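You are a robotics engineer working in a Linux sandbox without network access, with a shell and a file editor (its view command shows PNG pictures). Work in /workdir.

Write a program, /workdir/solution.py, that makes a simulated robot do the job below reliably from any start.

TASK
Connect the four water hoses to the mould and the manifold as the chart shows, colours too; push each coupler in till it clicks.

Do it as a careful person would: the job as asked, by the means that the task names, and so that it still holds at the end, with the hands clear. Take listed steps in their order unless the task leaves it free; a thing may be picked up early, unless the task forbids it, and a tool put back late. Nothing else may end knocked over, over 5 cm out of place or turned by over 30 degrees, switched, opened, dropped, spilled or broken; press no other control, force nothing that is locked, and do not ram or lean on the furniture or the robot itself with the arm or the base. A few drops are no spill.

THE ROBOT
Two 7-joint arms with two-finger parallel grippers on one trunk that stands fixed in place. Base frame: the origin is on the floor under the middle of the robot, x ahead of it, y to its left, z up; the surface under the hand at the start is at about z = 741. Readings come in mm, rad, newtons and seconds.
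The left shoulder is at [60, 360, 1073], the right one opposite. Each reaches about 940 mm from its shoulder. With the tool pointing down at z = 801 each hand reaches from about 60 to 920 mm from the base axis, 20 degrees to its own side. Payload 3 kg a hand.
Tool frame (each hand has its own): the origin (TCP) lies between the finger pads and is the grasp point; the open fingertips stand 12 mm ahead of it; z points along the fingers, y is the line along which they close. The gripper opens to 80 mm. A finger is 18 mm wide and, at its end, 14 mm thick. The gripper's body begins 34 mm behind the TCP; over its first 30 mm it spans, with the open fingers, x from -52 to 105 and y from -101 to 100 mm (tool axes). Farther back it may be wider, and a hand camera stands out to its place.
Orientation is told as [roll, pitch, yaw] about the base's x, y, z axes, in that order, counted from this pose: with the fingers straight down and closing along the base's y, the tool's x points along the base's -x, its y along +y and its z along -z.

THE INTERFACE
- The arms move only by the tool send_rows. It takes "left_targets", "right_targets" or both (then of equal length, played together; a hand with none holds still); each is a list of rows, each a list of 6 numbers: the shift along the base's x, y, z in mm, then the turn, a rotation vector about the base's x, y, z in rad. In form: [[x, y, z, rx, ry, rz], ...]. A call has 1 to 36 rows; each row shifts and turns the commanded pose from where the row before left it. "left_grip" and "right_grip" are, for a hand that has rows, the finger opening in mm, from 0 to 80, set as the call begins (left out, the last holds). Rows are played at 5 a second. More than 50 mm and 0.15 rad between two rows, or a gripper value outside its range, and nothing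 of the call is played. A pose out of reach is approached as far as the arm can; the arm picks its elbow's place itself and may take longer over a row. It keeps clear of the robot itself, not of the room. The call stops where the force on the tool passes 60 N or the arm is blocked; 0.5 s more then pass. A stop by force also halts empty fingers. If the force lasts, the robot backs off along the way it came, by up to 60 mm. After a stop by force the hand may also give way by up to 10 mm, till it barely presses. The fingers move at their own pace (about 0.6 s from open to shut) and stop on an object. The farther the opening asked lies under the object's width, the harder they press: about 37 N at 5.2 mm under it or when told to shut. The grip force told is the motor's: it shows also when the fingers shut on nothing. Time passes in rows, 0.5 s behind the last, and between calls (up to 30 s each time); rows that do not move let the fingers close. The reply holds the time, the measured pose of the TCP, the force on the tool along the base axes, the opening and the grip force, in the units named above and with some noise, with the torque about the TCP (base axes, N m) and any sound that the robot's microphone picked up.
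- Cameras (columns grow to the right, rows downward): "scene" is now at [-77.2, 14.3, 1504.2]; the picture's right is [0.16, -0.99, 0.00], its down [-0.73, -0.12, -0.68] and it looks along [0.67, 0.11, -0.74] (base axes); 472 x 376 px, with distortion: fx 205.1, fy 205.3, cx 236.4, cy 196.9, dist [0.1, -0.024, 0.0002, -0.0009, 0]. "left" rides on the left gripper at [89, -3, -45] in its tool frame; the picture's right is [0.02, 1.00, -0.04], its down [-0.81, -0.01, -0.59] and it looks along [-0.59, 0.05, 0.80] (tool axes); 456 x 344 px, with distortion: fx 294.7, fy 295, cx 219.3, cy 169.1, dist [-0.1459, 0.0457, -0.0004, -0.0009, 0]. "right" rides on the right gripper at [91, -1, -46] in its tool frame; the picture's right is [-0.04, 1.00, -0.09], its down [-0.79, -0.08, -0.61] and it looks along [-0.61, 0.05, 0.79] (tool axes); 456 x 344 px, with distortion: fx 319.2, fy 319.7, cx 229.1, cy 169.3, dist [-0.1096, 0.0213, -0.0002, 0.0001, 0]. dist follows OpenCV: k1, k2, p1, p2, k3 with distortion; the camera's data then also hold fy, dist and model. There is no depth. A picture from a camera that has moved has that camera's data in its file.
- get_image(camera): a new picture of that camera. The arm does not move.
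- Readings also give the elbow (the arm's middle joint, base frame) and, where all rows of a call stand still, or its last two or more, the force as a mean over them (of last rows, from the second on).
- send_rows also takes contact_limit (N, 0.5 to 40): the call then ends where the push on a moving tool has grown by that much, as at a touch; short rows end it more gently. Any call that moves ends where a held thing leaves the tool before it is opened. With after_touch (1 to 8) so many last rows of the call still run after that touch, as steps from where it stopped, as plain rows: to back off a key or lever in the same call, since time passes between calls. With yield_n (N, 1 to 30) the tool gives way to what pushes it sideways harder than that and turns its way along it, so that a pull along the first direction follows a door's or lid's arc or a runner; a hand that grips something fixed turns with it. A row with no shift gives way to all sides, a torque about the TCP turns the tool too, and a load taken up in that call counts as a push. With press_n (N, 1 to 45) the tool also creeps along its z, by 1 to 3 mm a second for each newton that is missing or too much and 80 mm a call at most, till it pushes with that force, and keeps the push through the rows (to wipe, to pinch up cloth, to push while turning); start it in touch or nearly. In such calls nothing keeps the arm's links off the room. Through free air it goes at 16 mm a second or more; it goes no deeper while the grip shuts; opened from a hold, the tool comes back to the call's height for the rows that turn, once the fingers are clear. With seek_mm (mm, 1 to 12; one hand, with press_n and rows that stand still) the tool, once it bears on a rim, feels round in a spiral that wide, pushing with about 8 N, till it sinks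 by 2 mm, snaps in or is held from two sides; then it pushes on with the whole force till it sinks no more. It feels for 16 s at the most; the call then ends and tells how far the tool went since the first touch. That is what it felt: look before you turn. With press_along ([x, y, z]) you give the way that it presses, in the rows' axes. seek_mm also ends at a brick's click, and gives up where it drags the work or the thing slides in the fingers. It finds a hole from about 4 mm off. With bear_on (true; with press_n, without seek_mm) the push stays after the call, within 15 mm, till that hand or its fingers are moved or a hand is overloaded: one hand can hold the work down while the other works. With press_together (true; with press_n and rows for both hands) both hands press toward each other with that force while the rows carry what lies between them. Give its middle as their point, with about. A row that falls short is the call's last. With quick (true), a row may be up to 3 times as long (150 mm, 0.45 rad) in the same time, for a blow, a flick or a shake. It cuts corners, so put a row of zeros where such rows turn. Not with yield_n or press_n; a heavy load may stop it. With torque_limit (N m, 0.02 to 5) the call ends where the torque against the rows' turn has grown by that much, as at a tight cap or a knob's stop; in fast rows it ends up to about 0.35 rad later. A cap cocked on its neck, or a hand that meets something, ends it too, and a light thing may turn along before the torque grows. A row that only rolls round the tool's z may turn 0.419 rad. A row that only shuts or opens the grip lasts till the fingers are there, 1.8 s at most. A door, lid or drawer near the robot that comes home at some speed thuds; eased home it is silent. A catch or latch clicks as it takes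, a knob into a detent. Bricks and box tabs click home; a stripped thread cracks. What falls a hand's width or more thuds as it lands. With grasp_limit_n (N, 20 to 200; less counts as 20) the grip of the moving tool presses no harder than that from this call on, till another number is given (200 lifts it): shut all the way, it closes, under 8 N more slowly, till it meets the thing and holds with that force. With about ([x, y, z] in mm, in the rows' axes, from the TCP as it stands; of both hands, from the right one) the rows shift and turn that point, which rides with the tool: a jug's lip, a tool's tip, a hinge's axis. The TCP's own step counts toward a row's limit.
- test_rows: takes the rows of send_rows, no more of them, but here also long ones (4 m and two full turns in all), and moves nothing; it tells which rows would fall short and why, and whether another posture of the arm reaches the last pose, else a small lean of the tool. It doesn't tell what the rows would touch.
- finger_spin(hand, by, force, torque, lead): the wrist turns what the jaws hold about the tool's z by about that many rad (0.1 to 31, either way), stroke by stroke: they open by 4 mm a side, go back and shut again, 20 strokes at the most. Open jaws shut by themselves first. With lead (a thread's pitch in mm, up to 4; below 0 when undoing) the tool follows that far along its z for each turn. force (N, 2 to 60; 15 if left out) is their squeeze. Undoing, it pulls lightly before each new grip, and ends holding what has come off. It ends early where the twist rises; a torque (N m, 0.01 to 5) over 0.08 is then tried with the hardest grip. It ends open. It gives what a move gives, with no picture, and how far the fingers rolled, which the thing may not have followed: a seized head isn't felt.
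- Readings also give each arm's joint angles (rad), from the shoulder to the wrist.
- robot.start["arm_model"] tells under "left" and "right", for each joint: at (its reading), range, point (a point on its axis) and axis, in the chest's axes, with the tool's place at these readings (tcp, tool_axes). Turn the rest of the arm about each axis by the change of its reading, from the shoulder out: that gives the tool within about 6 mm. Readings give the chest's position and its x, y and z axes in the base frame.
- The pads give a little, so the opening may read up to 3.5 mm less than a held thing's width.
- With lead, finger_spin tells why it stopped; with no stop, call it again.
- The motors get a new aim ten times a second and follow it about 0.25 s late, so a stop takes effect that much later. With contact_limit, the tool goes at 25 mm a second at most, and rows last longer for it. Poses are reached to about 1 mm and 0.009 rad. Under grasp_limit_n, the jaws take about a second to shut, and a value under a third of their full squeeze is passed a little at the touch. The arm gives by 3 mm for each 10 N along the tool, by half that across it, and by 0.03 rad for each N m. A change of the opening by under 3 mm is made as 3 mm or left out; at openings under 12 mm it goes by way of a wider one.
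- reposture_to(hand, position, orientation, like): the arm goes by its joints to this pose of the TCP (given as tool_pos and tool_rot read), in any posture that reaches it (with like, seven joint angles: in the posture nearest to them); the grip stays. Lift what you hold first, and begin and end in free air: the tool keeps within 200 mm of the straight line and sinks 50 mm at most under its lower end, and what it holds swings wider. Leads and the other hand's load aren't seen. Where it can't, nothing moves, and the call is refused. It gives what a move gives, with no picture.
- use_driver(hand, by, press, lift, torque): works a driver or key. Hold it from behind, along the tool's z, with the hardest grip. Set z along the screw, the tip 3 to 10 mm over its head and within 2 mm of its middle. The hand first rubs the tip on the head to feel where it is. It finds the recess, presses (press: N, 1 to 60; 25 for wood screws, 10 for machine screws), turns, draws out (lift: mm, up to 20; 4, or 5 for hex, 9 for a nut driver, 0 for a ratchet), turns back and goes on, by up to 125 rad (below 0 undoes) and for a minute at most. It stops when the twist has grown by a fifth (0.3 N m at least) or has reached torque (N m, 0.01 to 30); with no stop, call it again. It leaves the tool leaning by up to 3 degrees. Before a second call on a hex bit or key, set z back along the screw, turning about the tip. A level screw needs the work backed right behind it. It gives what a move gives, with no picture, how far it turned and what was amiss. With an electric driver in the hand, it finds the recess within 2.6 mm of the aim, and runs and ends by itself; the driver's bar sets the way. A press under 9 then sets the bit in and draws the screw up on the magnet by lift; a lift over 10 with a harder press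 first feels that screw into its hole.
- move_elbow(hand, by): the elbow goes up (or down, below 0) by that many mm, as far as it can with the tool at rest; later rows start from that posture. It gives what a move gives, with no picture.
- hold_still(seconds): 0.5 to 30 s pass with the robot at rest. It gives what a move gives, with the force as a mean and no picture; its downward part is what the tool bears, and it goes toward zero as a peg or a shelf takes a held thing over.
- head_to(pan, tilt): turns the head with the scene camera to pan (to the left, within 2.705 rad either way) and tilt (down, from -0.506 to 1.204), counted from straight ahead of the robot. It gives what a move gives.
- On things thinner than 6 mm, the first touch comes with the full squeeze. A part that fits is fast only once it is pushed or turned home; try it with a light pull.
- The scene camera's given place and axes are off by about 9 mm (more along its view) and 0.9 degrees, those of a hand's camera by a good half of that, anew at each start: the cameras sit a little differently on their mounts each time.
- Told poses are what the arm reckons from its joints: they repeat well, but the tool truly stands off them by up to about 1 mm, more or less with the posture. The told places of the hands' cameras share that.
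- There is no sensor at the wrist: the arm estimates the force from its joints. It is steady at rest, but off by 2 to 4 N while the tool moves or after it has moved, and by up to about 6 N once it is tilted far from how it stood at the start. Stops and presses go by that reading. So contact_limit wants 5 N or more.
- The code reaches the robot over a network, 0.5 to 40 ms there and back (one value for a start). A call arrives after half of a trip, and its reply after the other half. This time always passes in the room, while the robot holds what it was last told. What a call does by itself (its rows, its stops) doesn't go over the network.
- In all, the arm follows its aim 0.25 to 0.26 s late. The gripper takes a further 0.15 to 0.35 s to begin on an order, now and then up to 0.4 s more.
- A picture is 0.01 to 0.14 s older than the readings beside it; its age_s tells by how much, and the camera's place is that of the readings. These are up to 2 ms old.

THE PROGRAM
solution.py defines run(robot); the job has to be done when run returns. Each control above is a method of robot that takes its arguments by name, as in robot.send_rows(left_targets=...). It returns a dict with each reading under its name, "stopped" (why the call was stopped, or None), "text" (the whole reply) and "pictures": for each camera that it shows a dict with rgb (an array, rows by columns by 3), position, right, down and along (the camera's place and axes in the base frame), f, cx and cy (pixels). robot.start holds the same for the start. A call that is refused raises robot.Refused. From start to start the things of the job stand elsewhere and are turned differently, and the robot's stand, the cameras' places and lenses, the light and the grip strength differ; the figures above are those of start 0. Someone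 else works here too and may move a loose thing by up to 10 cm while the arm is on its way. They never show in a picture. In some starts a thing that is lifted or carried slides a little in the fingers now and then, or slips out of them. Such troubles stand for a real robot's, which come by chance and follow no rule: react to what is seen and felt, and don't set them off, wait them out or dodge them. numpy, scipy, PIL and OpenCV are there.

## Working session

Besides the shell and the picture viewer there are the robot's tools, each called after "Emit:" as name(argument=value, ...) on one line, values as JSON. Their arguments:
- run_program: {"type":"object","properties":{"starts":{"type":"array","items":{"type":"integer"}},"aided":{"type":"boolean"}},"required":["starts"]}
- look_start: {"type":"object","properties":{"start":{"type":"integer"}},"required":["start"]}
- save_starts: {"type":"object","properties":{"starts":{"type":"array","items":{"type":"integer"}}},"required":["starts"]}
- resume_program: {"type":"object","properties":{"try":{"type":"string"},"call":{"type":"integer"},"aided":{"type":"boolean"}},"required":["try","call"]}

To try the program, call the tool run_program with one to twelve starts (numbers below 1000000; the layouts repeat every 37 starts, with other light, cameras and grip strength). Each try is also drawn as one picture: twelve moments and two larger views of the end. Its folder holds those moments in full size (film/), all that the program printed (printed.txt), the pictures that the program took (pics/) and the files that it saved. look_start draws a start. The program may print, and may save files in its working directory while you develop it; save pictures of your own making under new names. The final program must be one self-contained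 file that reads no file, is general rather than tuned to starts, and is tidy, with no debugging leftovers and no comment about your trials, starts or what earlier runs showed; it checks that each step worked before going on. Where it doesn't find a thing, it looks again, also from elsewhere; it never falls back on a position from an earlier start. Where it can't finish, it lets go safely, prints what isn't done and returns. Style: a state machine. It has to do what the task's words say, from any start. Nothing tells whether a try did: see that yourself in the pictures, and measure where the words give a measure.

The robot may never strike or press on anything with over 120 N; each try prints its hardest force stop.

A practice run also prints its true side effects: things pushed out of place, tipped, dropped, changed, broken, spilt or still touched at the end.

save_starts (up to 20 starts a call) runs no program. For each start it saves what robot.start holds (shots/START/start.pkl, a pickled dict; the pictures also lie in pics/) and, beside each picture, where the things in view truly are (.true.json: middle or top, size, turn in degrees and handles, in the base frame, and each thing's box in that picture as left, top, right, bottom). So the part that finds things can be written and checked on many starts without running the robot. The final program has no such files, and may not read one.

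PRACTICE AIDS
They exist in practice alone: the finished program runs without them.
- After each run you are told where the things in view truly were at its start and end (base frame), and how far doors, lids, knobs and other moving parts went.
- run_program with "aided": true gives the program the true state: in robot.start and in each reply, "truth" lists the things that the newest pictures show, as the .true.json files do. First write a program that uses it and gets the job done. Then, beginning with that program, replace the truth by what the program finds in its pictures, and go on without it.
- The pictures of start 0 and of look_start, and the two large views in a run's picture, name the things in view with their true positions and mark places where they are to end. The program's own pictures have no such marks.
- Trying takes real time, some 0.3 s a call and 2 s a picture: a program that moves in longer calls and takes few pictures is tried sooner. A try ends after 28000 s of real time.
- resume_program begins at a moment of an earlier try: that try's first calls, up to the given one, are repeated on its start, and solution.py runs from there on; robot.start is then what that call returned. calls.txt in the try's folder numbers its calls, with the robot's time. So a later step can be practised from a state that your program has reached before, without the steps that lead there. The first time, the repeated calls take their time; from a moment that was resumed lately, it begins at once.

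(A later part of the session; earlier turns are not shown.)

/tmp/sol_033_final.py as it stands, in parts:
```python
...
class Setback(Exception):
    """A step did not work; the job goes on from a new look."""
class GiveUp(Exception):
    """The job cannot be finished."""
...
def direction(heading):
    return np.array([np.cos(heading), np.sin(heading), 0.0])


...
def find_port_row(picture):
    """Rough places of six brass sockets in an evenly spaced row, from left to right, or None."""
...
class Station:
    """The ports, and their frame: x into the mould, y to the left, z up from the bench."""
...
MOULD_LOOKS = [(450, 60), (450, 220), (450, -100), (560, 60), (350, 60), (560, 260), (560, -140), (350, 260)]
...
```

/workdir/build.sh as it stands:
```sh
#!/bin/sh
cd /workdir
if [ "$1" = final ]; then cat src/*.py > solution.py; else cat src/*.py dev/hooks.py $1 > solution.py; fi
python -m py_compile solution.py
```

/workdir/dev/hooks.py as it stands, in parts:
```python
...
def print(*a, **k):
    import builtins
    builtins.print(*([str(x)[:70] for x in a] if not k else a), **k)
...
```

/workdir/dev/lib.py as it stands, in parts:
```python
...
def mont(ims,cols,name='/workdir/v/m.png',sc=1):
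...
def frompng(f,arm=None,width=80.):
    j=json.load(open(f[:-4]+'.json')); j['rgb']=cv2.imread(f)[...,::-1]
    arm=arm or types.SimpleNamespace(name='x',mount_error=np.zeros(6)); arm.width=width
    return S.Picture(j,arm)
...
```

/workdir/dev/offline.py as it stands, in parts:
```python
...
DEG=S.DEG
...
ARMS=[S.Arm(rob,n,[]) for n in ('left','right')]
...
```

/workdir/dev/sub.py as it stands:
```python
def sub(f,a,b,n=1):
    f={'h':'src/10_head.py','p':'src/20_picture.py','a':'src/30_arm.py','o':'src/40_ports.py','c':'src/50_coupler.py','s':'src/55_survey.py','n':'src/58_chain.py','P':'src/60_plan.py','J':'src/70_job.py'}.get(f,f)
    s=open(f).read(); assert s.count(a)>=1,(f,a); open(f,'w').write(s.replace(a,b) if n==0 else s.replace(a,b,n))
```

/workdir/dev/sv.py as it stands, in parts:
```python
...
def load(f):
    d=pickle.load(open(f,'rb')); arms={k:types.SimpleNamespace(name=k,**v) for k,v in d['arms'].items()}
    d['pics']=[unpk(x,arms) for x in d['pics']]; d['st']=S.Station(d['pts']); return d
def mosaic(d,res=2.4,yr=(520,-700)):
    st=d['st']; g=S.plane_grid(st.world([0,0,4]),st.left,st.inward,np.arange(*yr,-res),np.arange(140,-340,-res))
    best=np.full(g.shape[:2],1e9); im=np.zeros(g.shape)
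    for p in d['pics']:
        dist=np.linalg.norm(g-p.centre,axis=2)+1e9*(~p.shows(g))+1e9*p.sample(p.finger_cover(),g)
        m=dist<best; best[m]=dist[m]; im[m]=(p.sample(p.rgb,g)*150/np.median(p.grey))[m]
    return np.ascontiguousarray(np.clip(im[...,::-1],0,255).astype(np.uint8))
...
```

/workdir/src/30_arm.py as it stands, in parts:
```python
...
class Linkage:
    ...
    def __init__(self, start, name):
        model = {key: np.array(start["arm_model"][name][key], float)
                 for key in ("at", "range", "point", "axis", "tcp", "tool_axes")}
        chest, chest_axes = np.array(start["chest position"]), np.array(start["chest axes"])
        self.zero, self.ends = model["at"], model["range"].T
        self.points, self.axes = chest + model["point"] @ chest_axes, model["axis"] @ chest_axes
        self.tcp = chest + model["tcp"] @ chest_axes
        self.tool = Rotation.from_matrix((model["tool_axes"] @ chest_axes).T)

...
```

Emit:
run_program(starts=[34,35,36,321,179,216,63,66,69,70])

```text
start 34: the program ran to its end; ended at 79 s after 78 calls; force stops 0; side effects: none; picture: runs/033_start34/film.png
truly, at the start (base frame, mm): blue water hose middle [606.0, -169.0, 748.0]; blue hose coupler middle [608.0, 54.0, 752.0], turned 5.0 degrees; blue hose coupler middle [631.0, -390.0, 752.0], turned -166.0 degrees; red water hose middle [581.0, -124.0, 751.0]; red hose coupler middle [703.0, 62.0, 752.0], turned -38.0 degrees; red hose coupler middle [496.0, -330.0, 752.0], turned 160.0 degrees; black water hose middle [715.0, 223.0, 748.0]; black hose coupler middle [825.0, 180.0, 752.0], turned -138.0 degrees; black hose coupler middle [763.0, 111.0, 752.0], turned -133.0 degrees; black water hose middle [514.0,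 -471.0, 748.0]; black hose coupler middle [618.0, -513.0, 752.0], turned -131.0 degrees; black hose coupler middle [596.0, -544.0, 752.0], turned -112.0 degrees
truly, at the end (base frame, mm): blue water hose middle [606.0, -169.0, 748.0]; blue hose coupler middle [608.0, 54.0, 752.0], turned 5.0 degrees; blue hose coupler middle [631.0, -390.0, 752.0], turned -166.0 degrees; red water hose middle [581.0, -124.0, 751.0]; red hose coupler middle [703.0, 62.0, 752.0], turned -38.0 degrees; red hose coupler middle [496.0, -330.0, 752.0], turned 160.0 degrees; black water hose middle [715.0, 223.0, 748.0]; black hose coupler middle [825.0, 180.0, 752.0], turned -138.0 degrees; black hose coupler middle [763.0, 111.0, 752.0], turned -133.0 degrees; black water hose middle [514.0, -471.0, 748.0]; black hose coupler middle [618.0, -513.0, 752.0], turned -131.0 degrees; black hose coupler middle [596.0, -544.0, 752.0], turned -112.0 degrees
Giving up: the ports cannot be measured
Not done: all four hoses

start 35: the program ran to its end; ended at 1167 s after 596 calls; force stops 0; side effects: none; picture: runs/033_start35/film.png
truly, at the start (base frame, mm): blue water hose middle [705.0, 142.0, 740.0]; blue hose coupler middle [611.0, 337.0, 744.0], turned 43.0 degrees; blue hose coupler middle [710.0, -76.0, 740.0], turned 166.0 degrees; red water hose middle [534.0, -64.0, 736.0]; red hose coupler middle [524.0, 158.0, 740.0], turned 13.0 degrees; red hose coupler middle [487.0, -281.0, 740.0], turned 158.0 degrees; black water hose middle [654.0, 323.0, 737.0]; black hose coupler middle [773.0, 321.0, 740.0], turned -113.0 degrees; black hose coupler middle [738.0, 237.0, 740.0], turned -116.0 degrees; black water hose middle [578.0, -250.0, 737.0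]; black hose coupler middle [710.0, -200.0, 740.0], turned -87.0 degrees; black hose coupler middle [646.0, -368.0, 740.0], turned -128.0 degrees
truly, at the end (base frame, mm): blue water hose middle [641.0, -62.0, 767.0]; blue hose coupler middle [753.0, 50.0, 783.0], turned -93.0 degrees; red water hose middle [633.0, -143.0, 762.0]; red hose coupler middle [740.0, -248.0, 783.0], turned -93.0 degrees; black water hose middle [648.0, 150.0, 772.0]; black hose coupler middle [760.0, 194.0, 783.0], turned -93.0 degrees; black hose coupler middle [756.0, 98.0, 783.0], turned -93.0 degrees; black water hose middle [648.0, 79.0, 770.0]; black hose coupler middle [758.0, 146.0, 783.0], turned -93.0 degrees
Setback: the left hand did not arrive (stopped in row 17 (left hand): the force on the tool changed by as much as was asked; the commanded pose now lies on the row's line, as far along as the tool got)
All four hoses are connected.

start 36: the program ran to its end; ended at 1300 s after 734 calls; force stops 0; side effects: ww red hose a on the floor; ww red hose b on the floor; picture: runs/033_start36/film.png
truly, at the start (base frame, mm): blue water hose middle [628.0, 65.0, 753.0]; blue hose coupler middle [595.0, 277.0, 754.0], turned -4.0 degrees; blue hose coupler middle [753.0, -111.0, 754.0], turned -136.0 degrees; red water hose middle [605.0, 69.0, 750.0]; red hose coupler middle [717.0, 253.0, 754.0], turned -41.0 degrees; red hose coupler middle [594.0, -144.0, 754.0], turned -168.0 degrees; black water hose middle [724.0, 444.0, 750.0]; black hose coupler middle [816.0, 515.0, 754.0], turned -76.0 degrees; black hose coupler middle [836.0, 454.0, 754.0], turned -60.0 degrees; black water hose middle [704.0, -322.0, 750.0]; black hose coupler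 middle [801.0, -252.0, 754.0], turned -76.0 degrees; black hose coupler middle [826.0, -354.0, 754.0], turned -86.0 degrees
truly, at the end (base frame, mm): blue water hose middle [657.0, 15.0, 775.0]; blue hose coupler middle [751.0, 140.0, 797.0], turned -84.0 degrees; blue hose coupler middle [776.0, -91.0, 797.0], turned -84.0 degrees; red water hose middle [439.0, -88.0, 10.0]; red hose coupler middle [639.0, -154.0, 14.0], turned -123.0 degrees; red hose coupler middle [234.0, -138.0, 14.0], turned 117.0 degrees; black water hose middle [632.0, 223.0, 784.0]; black hose coupler middle [735.0, 283.0, 797.0], turned -84.0 degrees; black hose coupler middle [746.0, 188.0, 797.0], turned -84.0 degrees; black water hose middle [642.0, 152.0, 781.0]; black hose coupler middle [740.0, 236.0, 797.0], turned -84.0 degrees; black hose coupler middle [756.0, 93.0, 797.0], turned -84.0 degrees
Setback: the coupler did not snap in
Giving up: no loose coupler can be found or reached
Not done: red hose to 6, red hose to RETURN

start 321: the program ran to its end; ended at 1097 s after 582 calls; force stops 0; side effects: none; picture: runs/033_start321/film.png
truly, at the start (base frame, mm): blue water hose middle [578.0, 14.0, 738.0]; blue hose coupler middle [598.0, 235.0, 741.0], turned -7.0 degrees; blue hose coupler middle [596.0, -208.0, 741.0], turned -174.0 degrees; red water hose middle [349.0, 112.0, 738.0]; red hose coupler middle [401.0, 310.0, 741.0], turned -37.0 degrees; red hose coupler middle [426.0, -85.0, 741.0], turned -148.0 degrees; black water hose middle [606.0, 374.0, 738.0]; black hose coupler middle [717.0, 392.0, 741.0], turned -105.0 degrees; black hose coupler middle [710.0, 310.0, 741.0], turned -104.0 degrees; black water hose middle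 [516.0, -314.0, 738.0]; black hose coupler middle [623.0, -280.0, 741.0], turned -99.0 degrees; black hose coupler middle [629.0, -352.0, 741.0], turned -86.0 degrees
truly, at the end (base frame, mm): blue water hose middle [488.0, -51.0, 764.0]; blue hose coupler middle [596.0, 65.0, 785.0], turned -90.0 degrees; blue hose coupler middle [595.0, -168.0, 785.0], turned -90.0 degrees; red water hose middle [483.0, -132.0, 767.0]; red hose coupler middle [595.0, -31.0, 785.0], turned -90.0 degrees; red hose coupler middle [595.0, -234.0, 785.0], turned -90.0 degrees; black water hose middle [486.0, 160.0, 773.0]; black hose coupler middle [596.0, 209.0, 785.0], turned -90.0 degrees; black hose coupler middle [596.0, 113.0, 785.0], turned -90.0 degrees; black water hose middle [489.0, 89.0, 770.0]; black hose coupler middle [596.0, 161.0, 785.0], turned -90.0 degrees; black hose coupler middle [596.0, 17.0, 785.0], turned -90.0 degrees
All four hoses are connected.

start 179: the program ran to its end; ended at 1626 s after 862 calls; force stops 0; side effects: none; picture: runs/033_start179/film.png
truly, at the start (base frame, mm): blue water hose middle [481.0, -4.0, 744.0]; blue hose coupler middle [429.0, 214.0, 748.0], turned 15.0 degrees; blue hose coupler middle [534.0, -222.0, 748.0], turned -170.0 degrees; red water hose middle [315.0, -60.0, 744.0]; red hose coupler middle [415.0, 126.0, 748.0], turned -45.0 degrees; red hose coupler middle [328.0, -272.0, 748.0], turned -164.0 degrees; black water hose middle [634.0, 328.0, 744.0]; black hose coupler middle [756.0, 298.0, 748.0], turned -124.0 degrees; black hose coupler middle [682.0, 218.0, 748.0], turned -131.0 degrees; black water hose middle [301.0, -386.0, 747.0]; black hose coupler middle [404.0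, -320.0, 748.0], turned -79.0 degrees; black hose coupler middle [417.0, -432.0, 748.0], turned -84.0 degrees
truly, at the end (base frame, mm): blue water hose middle [462.0, -80.0, 771.0]; blue hose coupler middle [582.0, 21.0, 791.0], turned -97.0 degrees; blue hose coupler middle [554.0, -210.0, 791.0], turned -97.0 degrees; red water hose middle [446.0, -162.0, 775.0]; red hose coupler middle [570.0, -74.0, 791.0], turned -97.0 degrees; red hose coupler middle [546.0, -275.0, 791.0], turned -97.0 degrees; black water hose middle [484.0, 128.0, 782.0]; black hose coupler middle [599.0, 164.0, 791.0], turned -97.0 degrees; black hose coupler middle [587.0, 69.0, 791.0], turned -97.0 degrees; black water hose middle [480.0, 63.0, 780.0]; black hose coupler middle [593.0, 117.0, 791.0], turned -97.0 degrees; black hose coupler middle [576.0, -26.0, 791.0], turned -97.0 degrees
All four hoses are connected.

start 216: the program ran to its end; ended at 1290 s after 687 calls; force stops 0; side effects: none; picture: runs/033_start216/film.png
truly, at the start (base frame, mm): blue water hose middle [480.0, -4.0, 744.0]; blue hose coupler middle [427.0, 214.0, 748.0], turned 15.0 degrees; blue hose coupler middle [535.0, -221.0, 748.0], turned -169.0 degrees; red water hose middle [313.0, -56.0, 744.0]; red hose coupler middle [421.0, 119.0, 748.0], turned -51.0 degrees; red hose coupler middle [334.0, -264.0, 748.0], turned -159.0 degrees; black water hose middle [634.0, 328.0, 744.0]; black hose coupler middle [757.0, 298.0, 748.0], turned -124.0 degrees; black hose coupler middle [682.0, 218.0, 748.0], turned -131.0 degrees; black water hose middle [301.0, -386.0, 747.0]; black hose coupler middle [403.0, -320.0, 748.0], turned -79.0 degrees; black hose coupler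 middle [416.0, -432.0, 748.0], turned -83.0 degrees
truly, at the end (base frame, mm): blue water hose middle [462.0, -81.0, 770.0]; blue hose coupler middle [582.0, 21.0, 791.0], turned -97.0 degrees; blue hose coupler middle [554.0, -210.0, 791.0], turned -97.0 degrees; red water hose middle [447.0, -161.0, 773.0]; red hose coupler middle [570.0, -74.0, 791.0], turned -97.0 degrees; red hose coupler middle [546.0, -276.0, 791.0], turned -97.0 degrees; black water hose middle [484.0, 128.0, 782.0]; black hose coupler middle [599.0, 164.0, 791.0], turned -97.0 degrees; black hose coupler middle [587.0, 69.0, 791.0], turned -97.0 degrees; black water hose middle [480.0, 63.0, 780.0]; black hose coupler middle [593.0, 116.0, 791.0], turned -97.0 degrees; black hose coupler middle [576.0, -26.0, 791.0], turned -97.0 degrees
Setback: the hose is not where it was
Setback: the hose is not where it was
All four hoses are connected.

start 63: the program ran to its end; ended at 781 s after 458 calls; force stops 0; side effects: none; picture: runs/033_start63/film.png
truly, at the start (base frame, mm): blue water hose middle [560.0, -64.0, 750.0]; blue hose coupler middle [530.0, 158.0, 754.0], turned 9.0 degrees; blue hose coupler middle [598.0, -285.0, 754.0], turned -174.0 degrees; red water hose middle [383.0, -45.0, 743.0]; red hose coupler middle [454.0, 143.0, 754.0], turned -43.0 degrees; red hose coupler middle [457.0, -235.0, 754.0], turned -143.0 degrees; black water hose middle [526.0, 236.0, 750.0]; black hose coupler middle [599.0, 329.0, 754.0], turned -64.0 degrees; black hose coupler middle [655.0, 229.0, 754.0], turned -75.0 degrees; black water hose middle [647.0, -458.0, 750.0]; black hose coupler middle [764.0, -419.0, 754.0], turned -94.0 degrees; black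 hose coupler middle [750.0, -507.0, 754.0], turned -89.0 degrees
truly, at the end (base frame, mm): blue water hose middle [571.0, -122.0, 777.0]; blue hose coupler middle [686.0, -14.0, 797.0], turned -94.0 degrees; blue hose coupler middle [670.0, -247.0, 797.0], turned -94.0 degrees; red water hose middle [560.0, -204.0, 780.0]; red hose coupler middle [679.0, -110.0, 797.0], turned -94.0 degrees; red hose coupler middle [665.0, -312.0, 797.0], turned -94.0 degrees; black water hose middle [583.0, 89.0, 785.0]; black hose coupler middle [696.0, 129.0, 797.0], turned -94.0 degrees; black hose coupler middle [689.0, 34.0, 797.0], turned -94.0 degrees; black water hose middle [581.0, 17.0, 783.0]; black hose coupler middle [693.0, 82.0, 797.0], turned -94.0 degrees; black hose coupler middle [683.0, -62.0, 797.0], turned -94.0 degrees
All four hoses are connected.

start 66: the program ran to its end; ended at 984 s after 529 calls; force stops 0; side effects: none; picture: runs/033_start66/film.png
truly, at the start (base frame, mm): blue water hose middle [587.0, -45.0, 741.0]; blue hose coupler middle [690.0, 131.0, 745.0], turned -53.0 degrees; blue hose coupler middle [624.0, -248.0, 745.0], turned -150.0 degrees; red water hose middle [505.0, -50.0, 741.0]; red hose coupler middle [580.0, 148.0, 745.0], turned -34.0 degrees; red hose coupler middle [549.0, -256.0, 745.0], turned -153.0 degrees; black water hose middle [749.0, 322.0, 741.0]; black hose coupler middle [845.0, 383.0, 745.0], turned -82.0 degrees; black hose coupler middle [867.0, 320.0, 745.0], turned -71.0 degrees; black water hose middle [634.0, -319.0, 741.0]; black hose coupler middle [720.0, -218.0, 745.0], turned -75.0 degrees; black hose coupler middle [746.0, -341.0, 745.0], turned -87.0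 degrees
truly, at the end (base frame, mm): blue water hose middle [638.0, -106.0, 768.0]; blue hose coupler middle [742.0, -226.0, 788.0], turned -92.0 degrees; red water hose middle [630.0, -188.0, 771.0]; red hose coupler middle [740.0, -292.0, 788.0], turned -92.0 degrees; black water hose middle [642.0, 105.0, 777.0]; black hose coupler middle [753.0, 150.0, 788.0], turned -92.0 degrees; black hose coupler middle [750.0, 55.0, 788.0], turned -92.0 degrees; black water hose middle [647.0, 14.0, 773.0]; black hose coupler middle [752.0, 102.0, 788.0], turned -92.0 degrees
All four hoses are connected.

start 69: the program ran to its end; ended at 1334 s after 698 calls; force stops 0; side effects: none; picture: runs/033_start69/film.png
truly, at the start (base frame, mm): blue water hose middle [476.0, 61.0, 748.0]; blue hose coupler middle [519.0, 272.0, 752.0], turned -17.0 degrees; blue hose coupler middle [545.0, -134.0, 752.0], turned -137.0 degrees; red water hose middle [562.0, 161.0, 748.0]; red hose coupler middle [471.0, 336.0, 752.0], turned 61.0 degrees; red hose coupler middle [502.0, -36.0, 752.0], turned 141.0 degrees; black water hose middle [550.0, 436.0, 748.0]; black hose coupler middle [659.0, 432.0, 752.0], turned -116.0 degrees; black hose coupler middle [652.0, 378.0, 752.0], turned -101.0 degrees; black water hose middle [699.0, -415.0, 748.0]; black hose coupler middle [689.0, -285.0, 752.0], turned -13.0 degrees; black hose coupler middle [789.0, -341.0, 752.0], turned -22.0 degrees
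truly, at the end (base frame, mm): blue water hose middle [538.0, 2.0, 781.0]; blue hose coupler middle [632.0, 131.0, 795.0], turned -83.0 degrees; blue hose coupler middle [659.0, -100.0, 795.0], turned -83.0 degrees; red water hose middle [543.0, -79.0, 778.0]; red hose coupler middle [667.0, -166.0, 795.0], turned -83.0 degrees; red hose coupler middle [643.0, 36.0, 795.0], turned 97.0 degrees; black water hose middle [511.0, 212.0, 784.0]; black hose coupler middle [615.0, 274.0, 795.0], turned -83.0 degrees; black hose coupler middle [626.0, 179.0, 795.0], turned -83.0 degrees; black water hose middle [523.0, 141.0, 782.0]; black hose coupler middle [620.0, 226.0, 795.0], turned -83.0 degrees; black hose coupler middle [637.0, 83.0, 795.0], turned -83.0 degrees
Setback: the left hand did not arrive (fell short)
All four hoses are connected.

start 70: the program ran to its end; ended at 909 s after 512 calls; force stops 0; side effects: none; picture: runs/033_start70/film.png
truly, at the start (base frame, mm): blue water hose middle [601.0, -73.0, 746.0]; blue hose coupler middle [585.0, 149.0, 746.0], turned -2.0 degrees; blue hose coupler middle [658.0, -288.0, 746.0], turned -163.0 degrees; red water hose middle [613.0, -60.0, 743.0]; red hose coupler middle [697.0, 148.0, 746.0], turned -23.0 degrees; red hose coupler middle [551.0, -274.0, 746.0], turned 165.0 degrees; black water hose middle [545.0, 286.0, 743.0]; black hose coupler middle [664.0, 260.0, 746.0], turned -128.0 degrees; black hose coupler middle [603.0, 180.0, 746.0], turned -127.0 degrees; black water hose middle [643.0, -537.0, 743.0]; black hose coupler middle [672.0, -419.0, 746.0], turned -29.0 degrees; black hose coupler middle [693.0, -452.0, 746.0], turned -5.0 degrees
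truly, at the end (base frame, mm): blue water hose middle [584.0, -114.0, 774.0]; blue hose coupler middle [697.0, -2.0, 790.0], turned -92.0 degrees; blue hose coupler middle [688.0, -235.0, 790.0], turned -92.0 degrees; red water hose middle [578.0, -196.0, 769.0]; red hose coupler middle [693.0, -98.0, 790.0], turned -92.0 degrees; red hose coupler middle [685.0, -301.0, 790.0], turned -92.0 degrees; black water hose middle [591.0, 97.0, 778.0]; black hose coupler middle [702.0, 141.0, 790.0], turned -92.0 degrees; black hose coupler middle [699.0, 45.0, 790.0], turned -92.0 degrees; black water hose middle [591.0, 25.0, 776.0]; black hose coupler middle [701.0, 93.0, 790.0], turned -92.0 degrees; black hose coupler middle [695.0, -50.0, 790.0], turned -92.0 degrees
All four hoses are connected.
```

```bash
cd /workdir; ls runs/033_start34/pics | grep png | tr '\n' ' '; sed -n '1,/^class Station/p' src/40_ports.py; python - <<'EOF'
import sys; sys.path.insert(0,'/workdir/dev')
from lib import *
fs=sorted(glob.glob('runs/033_start34/pics/*.png'))[3:]
mont([cv2.imread(f)[::-1,::-1] for f in fs[:8]],4,sc=.8)
EOF
```

```text
000_left.png 000_right.png 000_scene.png 004_left.png 008_left.png 011_left.png 015_left.png 018_left.png 022_left.png 025_left.png 029_left.png 032_left.png 036_left.png 039_left.png 042_left.png 046_left.png 049_left.png 053_left.png 056_left.png 060_left.png 063_left.png 067_left.png 070_left.png 074_left.png 077_left.png 081_left.png 084_left.png 088_left.png # ---------------------------------------------------------------- ports

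def find_port_row(picture):
    """Rough places of six brass sockets in an evenly spaced row, from left to right, or None."""
    blobs = blob_centres(cv2.morphologyEx(picture.maps["brass"], cv2.MORPH_CLOSE, np.ones((3, 3))), 20)
    if len(blobs) < 6:
        return None
    points = picture.on_level(blobs, ROUGH_BENCH_Z + PORT_HEIGHT)
    best, best_miss = None, 7.0
    for left, right in itertools.permutations(points, 2):
        span = left - right
        if span[1] > abs(span[0]) and abs(np.linalg.norm(span) / (5 * PORT_SPACING) - 1) < 0.18:
            row = np.linspace(left, right, 6)
            miss = np.linalg.norm(row[:, None] - points, axis=2).min(1).max()
            if miss < best_miss:
                best, best_miss = row, miss
    return best


def find_sockets(picture, middle, left, half_width):
    """Brass rings round a hole in the upright plane through middle, the clearest first."""
    columns, rows = np.arange(-half_width - 9, half_width + 9.1, 0.5), np.arange(-27, 27.1, 0.5)
    grid = plane_grid(middle, left, UP, columns, rows)
    brass = picture.sample(picture.maps["brass"], grid) * picture.shows(grid)
    shine = brass * picture.sample(picture.grey, grid)
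    radius = np.hypot(*np.meshgrid(*[np.arange(-9, 9.1, 0.5)] * 2))
    ring, hole = (radius > 6) & (radius < 8.6), radius < 4
    score = mean_under(brass, ring) * (1 - mean_under(shine, hole) / (mean_under(shine, ring) + 1))
    return [grid[row + 18, column + 18] for row, column in peaks(score, 0.4, 50)]


def locate_hole(picture, guess, left):
    """The pixel of a port's centre, about which its face is symmetric, or None."""
    sockets = find_sockets(picture, guess, left, 16) if picture.shows(guess, 8) else []
    if not sockets:
        return None
    angles = np.arange(32) * np.pi / 16
    rings = np.arange(3, 7.1, 0.4)[:, None, None] * (np.outer(np.cos(angles), left) + np.outer(np.sin(angles), UP))

    def colours(shift):
        pixels = picture.project(sockets[0] + shift[0] * left + shift[1] * UP + rings)
        return np.stack([ndimage.map_coordinates(picture.rgb[..., k], [pixels[..., 1], pixels[..., 0]], order=1,
                                                 output=float) for k in range(3)], -1)

    def asymmetry(shift):
        seen = colours(shift)
        return (seen[:, :16] - seen[:, 16:]).ravel()

    fit = least_squares(asymmetry, np.zeros(2), loss="soft_l1", f_scale=8, max_nfev=25)
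    contrast = colours(fit.x).mean(1).std(0).mean() + 1
    if np.sqrt(np.mean(fit.fun ** 2)) > 0.7 * contrast or np.linalg.norm(fit.x) > 4:
        return None
    return picture.project(sockets[0] + fit.x[0] * left + fit.x[1] * UP)


def adjust(points, sightings, arms):
    """Fit the ports' places and the cameras' mount errors to (picture, port index, pixel) sightings."""
    spread = np.tile([5.0, 5.0, 5.0, 0.01, 0.01, 0.01], len(arms))
    count = len(spread)

    def misses(x):
        for arm, error in zip(arms, x[:count].reshape(-1, 6)):
            arm.mount_error = error.copy()
        places = x[count:].reshape(-1, 3)
        seen = [picture.project(places[index]) - pixel for picture, index, pixel in sightings]
        off_row = Station(places).local(places)[:, [0, 2]] - [0, PORT_HEIGHT]
        return np.r_[np.ravel(seen) / 0.25, x[:count] / spread, (places - points).ravel() / 30, off_row.ravel() / 0.3]

    start = np.r_[np.ravel([arm.mount_error for arm in arms]), points.ravel()]
    fit = least_squares(misses, start, loss="soft_l1", f_scale=1.5, max_nfev=30,
                        x_scale=np.r_[spread, np.full(points.size, 5.0)])
    pixel_misses = np.linalg.norm(misses(fit.x)[:2 * len(sightings)].reshape(-1, 2), axis=1) * 0.25
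    return fit.x[count:].reshape(-1, 3), pixel_misses


def label_colour(picture, port, left):
    """'blue' or 'red' if such a label is over the port, else None."""
    patch = plane_grid(port + LABEL_RISE * UP, left, UP, np.arange(-22, 23), np.arange(-5, 6))
    share = {colour: picture.sample(picture.maps[colour], patch).mean() for colour in ("blue", "red")}
    colour = max(share, key=share.get)
    return colour if share[colour] > 0.25 else None


class Station:
```

View /workdir/v/m.png

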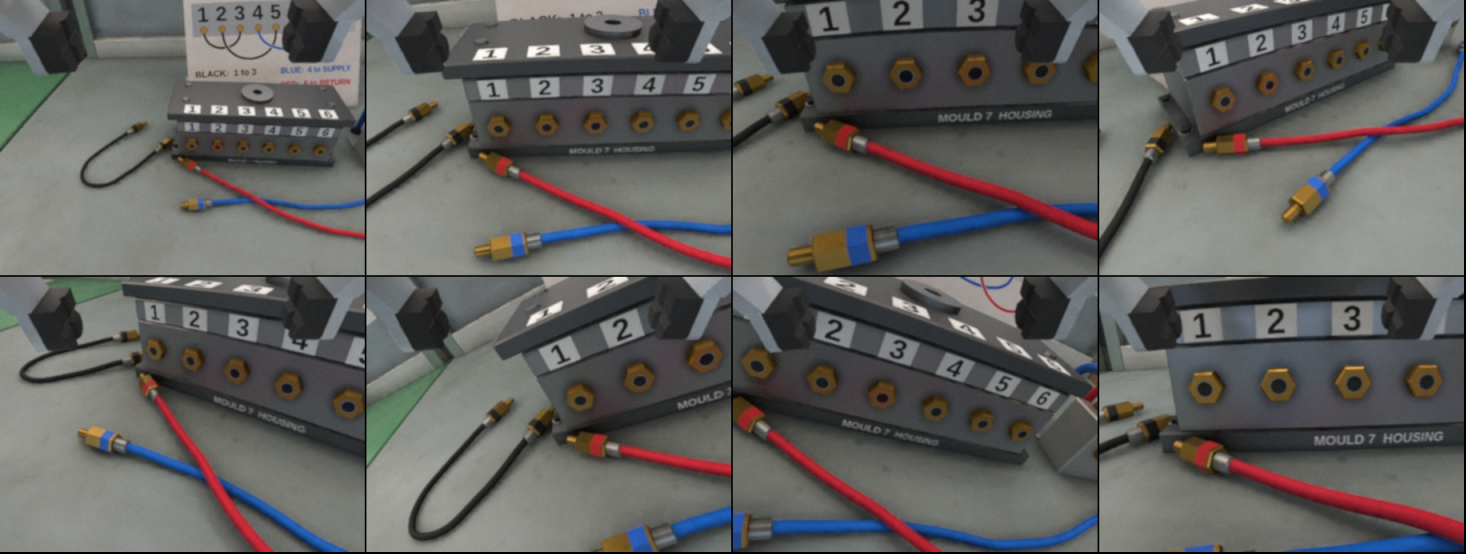

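```bash
cd /workdir && cat > dev/fin.py <<'EOF'
"""fin.py FOLDER x1 y1 z heading_deg [first last] : survey mosaics of a final-build run (x1,y1,z = seated coupler in port 1)"""
import glob,json,sys
sys.path.insert(0,'/workdir/dev')
from offline import *
folder=sys.argv[1]; x,y,z,h=map(float,sys.argv[2:6]); lo,hi=map(int,sys.argv[6:8]) if sys.argv[6:] else (0,32)
inw=S.direction(h*DEG); left=np.cross(S.UP,inw)
st=S.Station(np.array([[x,y,z]+11.5*inw+(py-120)*left for py in (120,72,24,-24,-72,-120,-257,-323)]))
fs=sorted(glob.glob(f'/workdir/runs/{folder}/pics/*.png'),key=lambda f:int(f.split('/')[-1].split('_')[0]))
sv=[f for f in fs[20:] if json.load(open(f[:-4]+'.json'))['position'][2]>st.bench_z+390]
ims=[]
for i in range(0,len(sv)-3,4)[lo:hi]:
    ps=[frompng(f) for f in sv[i:i+4]]
    for p,f in zip(ps,sv[i:i+4]):
        a=ARMS['right' in f]; p.arm.__dict__.update(camera_axes=a.camera_axes,camera_place=a.camera_place)
    im=mosaic(dict(st=st,pics=ps,seated={})); cv2.putText(im,f"#{i//4} c{sv[i].split('/')[-1].split('_')[0]}",(4,24),0,.9,(0,255,255),2); ims.append(im)
mont(ims,4,sc=400/ims[0].shape[1])
EOF
python dev/fin.py 033_start36 735 283 797 6 0 12
```

```text
(no output)
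```

View /workdir/v/m.png

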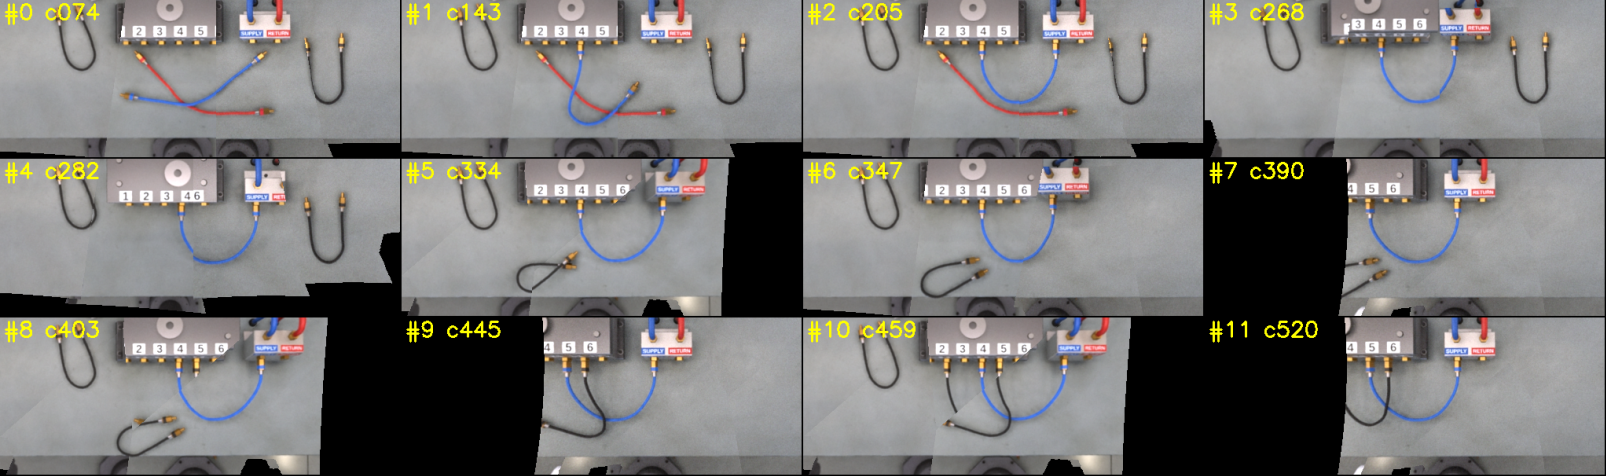

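```bash
cd /workdir && cat > /tmp/e.py <<'EOF'
import sys; sys.path.insert(0,'dev')
from sub import sub
sub('o', '''    """Rough places of six brass sockets in an evenly spaced row, from left to right, or None."""''',
 '''    """Rough places of six brass sockets, and no more, in an evenly spaced row, from left to right, or None."""''')
sub('o', """            row = np.linspace(left, right, 6)
            miss = np.linalg.norm(row[:, None] - points, axis=2).min(1).max()
            if miss < best_miss:
                best, best_miss = row, miss
""", """            row = np.linspace(left + span / 5, right - span / 5, 8)
            before, *misses, beyond = np.linalg.norm(row[:, None] - points, axis=2).min(1)
            if max(misses) < best_miss and min(before, beyond) > 16:
                best, best_miss = row[1:-1], max(misses)
""")
sub('J', """        self.sightings = []
        self.planners""", """        self.mould_looks = iter(MOULD_LOOKS * 2)    # those still to be tried
        self.fresh_look = self.find_mould           # the state to go on from after a setback
        self.sightings = []
        self.planners""")
sub('J', 'raise GiveUp("the ports cannot be measured")', 'raise Setback("the ports could not be measured")')
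sub('J', 'raise GiveUp("the chart cannot be read")', 'raise Setback("the chart could not be read")')
sub('J', 'raise GiveUp("the manifold is not to be seen")', 'raise Setback("the manifold was not to be seen")')
sub('J', """        for x, y in MOULD_LOOKS:
""", """        arm.mount_error = np.zeros(6)
        for x, y in self.mould_looks:
""")
sub('J', """ + 18, (6, 7))
""", """ + 18, (6, 7))
                self.fresh_look = self.survey
""")
sub('J', "        return self.survey if self.station and len(self.station.ports) == 8 else self.find_mould", "        return self.fresh_look")
EOF
python /tmp/e.py; awk 'length>120' src/*.py; ./build.sh; cat > /tmp/row.py <<'EOF'
import sys; sys.path.insert(0,'/workdir/dev')
from offline import *
n=0
for d in sorted(glob.glob('/workdir/runs/0[23]*_start*')):
    fs=[f for f in sorted(glob.glob(d+'/pics/00[1-9]_left.png'))]
    if not fs or d.split('/')[-1][:3] in('026','027','028'): continue
    p=frompng(fs[0]); r=S.find_port_row(p); n+=1
    if r is None: print(d[14:],'None',end='; ')
print(n)
EOF
python /tmp/row.py; sed -n 205,262p runs/033_start36/calls.txt | awk '{printf "%s:%s%s ", $1,$2,($4=="send_rows"?"":substr($4,1,3))}'
```

```text
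020_start43 None; 021_start80 None; 022_start117 None; 032_start31 None; 032_start68 None; 033_start179 None; 033_start216 None; 033_start34 None; 80
205:350.8get 206:352.8 207:354.5 208:355.4 209:356.3 210:357.2 211:358.1 212:369.1 213:371.0 214:372.9 215:374.8 216:376.7 217:378.6 218:379.7 219:382.1 220:383.9 221:384.9 222:385.8 223:386.7 224:387.6 225:389.5 226:391.4 227:392.7 228:394.8 229:396.3 230:398.2 231:398.9 232:398.9get 233:401.1 234:401.8 235:401.8get 236:403.9 237:405.6 238:406.4 239:406.4get 240:408.9 241:409.6 242:409.6get 243:412.7 244:413.4 245:413.4get 246:416.0 247:416.7 248:416.7get 249:418.9 250:421.9 251:422.7 252:422.7get 253:424.8 254:425.5 255:425.5get 256:446.9 257:451.2rep 258:451.2tes 259:453.6 260:454.8 261:455.5 262:455.5get 
```

Emit:
run_program(starts=[36,34,71])

```text
start 36: the program ran to its end; ended at 1116 s after 621 calls; force stops 0; side effects: none; picture: runs/034_start36/film.png
truly, at the start (base frame, mm): blue water hose middle [628.0, 65.0, 753.0]; blue hose coupler middle [595.0, 277.0, 754.0], turned -4.0 degrees; blue hose coupler middle [753.0, -111.0, 754.0], turned -136.0 degrees; red water hose middle [605.0, 69.0, 750.0]; red hose coupler middle [717.0, 253.0, 754.0], turned -41.0 degrees; red hose coupler middle [594.0, -144.0, 754.0], turned -168.0 degrees; black water hose middle [724.0, 444.0, 750.0]; black hose coupler middle [816.0, 515.0, 754.0], turned -76.0 degrees; black hose coupler middle [836.0, 454.0, 754.0], turned -60.0 degrees; black water hose middle [704.0, -322.0, 750.0]; black hose coupler middle [801.0, -252.0, 754.0], turned -76.0 degrees; black hose coupler middle [826.0, -354.0, 754.0], turned -86.0 degrees
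truly, at the end (base frame, mm): blue water hose middle [657.0, 15.0, 776.0]; blue hose coupler middle [751.0, 140.0, 797.0], turned -84.0 degrees; blue hose coupler middle [776.0, -91.0, 797.0], turned -84.0 degrees; red water hose middle [660.0, -69.0, 779.0]; red hose coupler middle [761.0, 45.0, 797.0], turned -84.0 degrees; red hose coupler middle [783.0, -157.0, 797.0], turned -84.0 degrees; black water hose middle [632.0, 223.0, 784.0]; black hose coupler middle [735.0, 283.0, 797.0], turned -84.0 degrees; black hose coupler middle [746.0, 188.0, 797.0], turned -84.0 degrees; black water hose middle [642.0, 152.0, 782.0]; black hose coupler middle [740.0, 236.0, 797.0], turned -84.0 degrees; black hose coupler middle [756.0, 93.0, 797.0], turned -84.0 degrees
All four hoses are connected.

start 34: the program ran to its end; ended at 1291 s after 790 calls; force stops 0; side effects: none; picture: runs/034_start34/film.png
truly, at the start (base frame, mm): blue water hose middle [606.0, -169.0, 748.0]; blue hose coupler middle [608.0, 54.0, 752.0], turned 5.0 degrees; blue hose coupler middle [631.0, -390.0, 752.0], turned -166.0 degrees; red water hose middle [581.0, -124.0, 751.0]; red hose coupler middle [703.0, 62.0, 752.0], turned -38.0 degrees; red hose coupler middle [496.0, -330.0, 752.0], turned 160.0 degrees; black water hose middle [715.0, 223.0, 748.0]; black hose coupler middle [825.0, 180.0, 752.0], turned -138.0 degrees; black hose coupler middle [763.0, 111.0, 752.0], turned -133.0 degrees; black water hose middle [514.0, -471.0, 748.0]; black hose coupler middle [618.0, -513.0, 752.0], turned -131.0 degrees; black hose coupler middle [596.0, -544.0, 752.0], turned -112.0 degrees
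truly, at the end (base frame, mm): blue water hose middle [560.0, -188.0, 774.0]; blue hose coupler middle [680.0, -88.0, 795.0], turned -97.0 degrees; blue hose coupler middle [652.0, -319.0, 795.0], turned -97.0 degrees; red water hose middle [545.0, -270.0, 776.0]; red hose coupler middle [668.0, -183.0, 795.0], turned -97.0 degrees; red hose coupler middle [644.0, -385.0, 795.0], turned -97.0 degrees; black water hose middle [582.0, 20.0, 783.0]; black hose coupler middle [697.0, 55.0, 795.0], turned -97.0 degrees; black hose coupler middle [686.0, -40.0, 795.0], turned -97.0 degrees; black water hose middle [577.0, -51.0, 781.0]; black hose coupler middle [691.0, 7.0, 795.0], turned -97.0 degrees; black hose coupler middle [674.0, -135.0, 795.0], turned -97.0 degrees
All four hoses are connected.

start 71: the program ran to its end; ended at 1059 s after 590 calls; force stops 0; side effects: none; picture: runs/034_start71/film.png
truly, at the start (base frame, mm): blue water hose middle [606.0, -164.0, 748.0]; blue hose coupler middle [609.0, 59.0, 752.0], turned 0.0 degrees; blue hose coupler middle [630.0, -386.0, 752.0], turned -169.0 degrees; red water hose middle [579.0, -124.0, 751.0]; red hose coupler middle [701.0, 61.0, 752.0], turned -42.0 degrees; red hose coupler middle [495.0, -331.0, 752.0], turned 157.0 degrees; black water hose middle [715.0, 223.0, 748.0]; black hose coupler middle [825.0, 179.0, 752.0], turned -137.0 degrees; black hose coupler middle [763.0, 111.0, 752.0], turned -133.0 degrees; black water hose middle [514.0, -470.0, 748.0]; black hose coupler middle [618.0, -513.0, 752.0], turned -131.0 degrees; black hose coupler middle [596.0, -544.0, 752.0], turned -112.0 degrees
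truly, at the end (base frame, mm): blue water hose middle [559.0, -191.0, 778.0]; blue hose coupler middle [680.0, -88.0, 795.0], turned -97.0 degrees; blue hose coupler middle [652.0, -319.0, 795.0], turned -97.0 degrees; red water hose middle [546.0, -271.0, 773.0]; red hose coupler middle [668.0, -183.0, 795.0], turned -97.0 degrees; red hose coupler middle [644.0, -385.0, 795.0], turned -97.0 degrees; black water hose middle [582.0, 20.0, 784.0]; black hose coupler middle [697.0, 55.0, 795.0], turned -97.0 degrees; black hose coupler middle [686.0, -40.0, 795.0], turned -97.0 degrees; black water hose middle [577.0, -52.0, 782.0]; black hose coupler middle [691.0, 7.0, 795.0], turned -97.0 degrees; black hose coupler middle [674.0, -135.0, 795.0], turned -97.0 degrees
All four hoses are connected.
```

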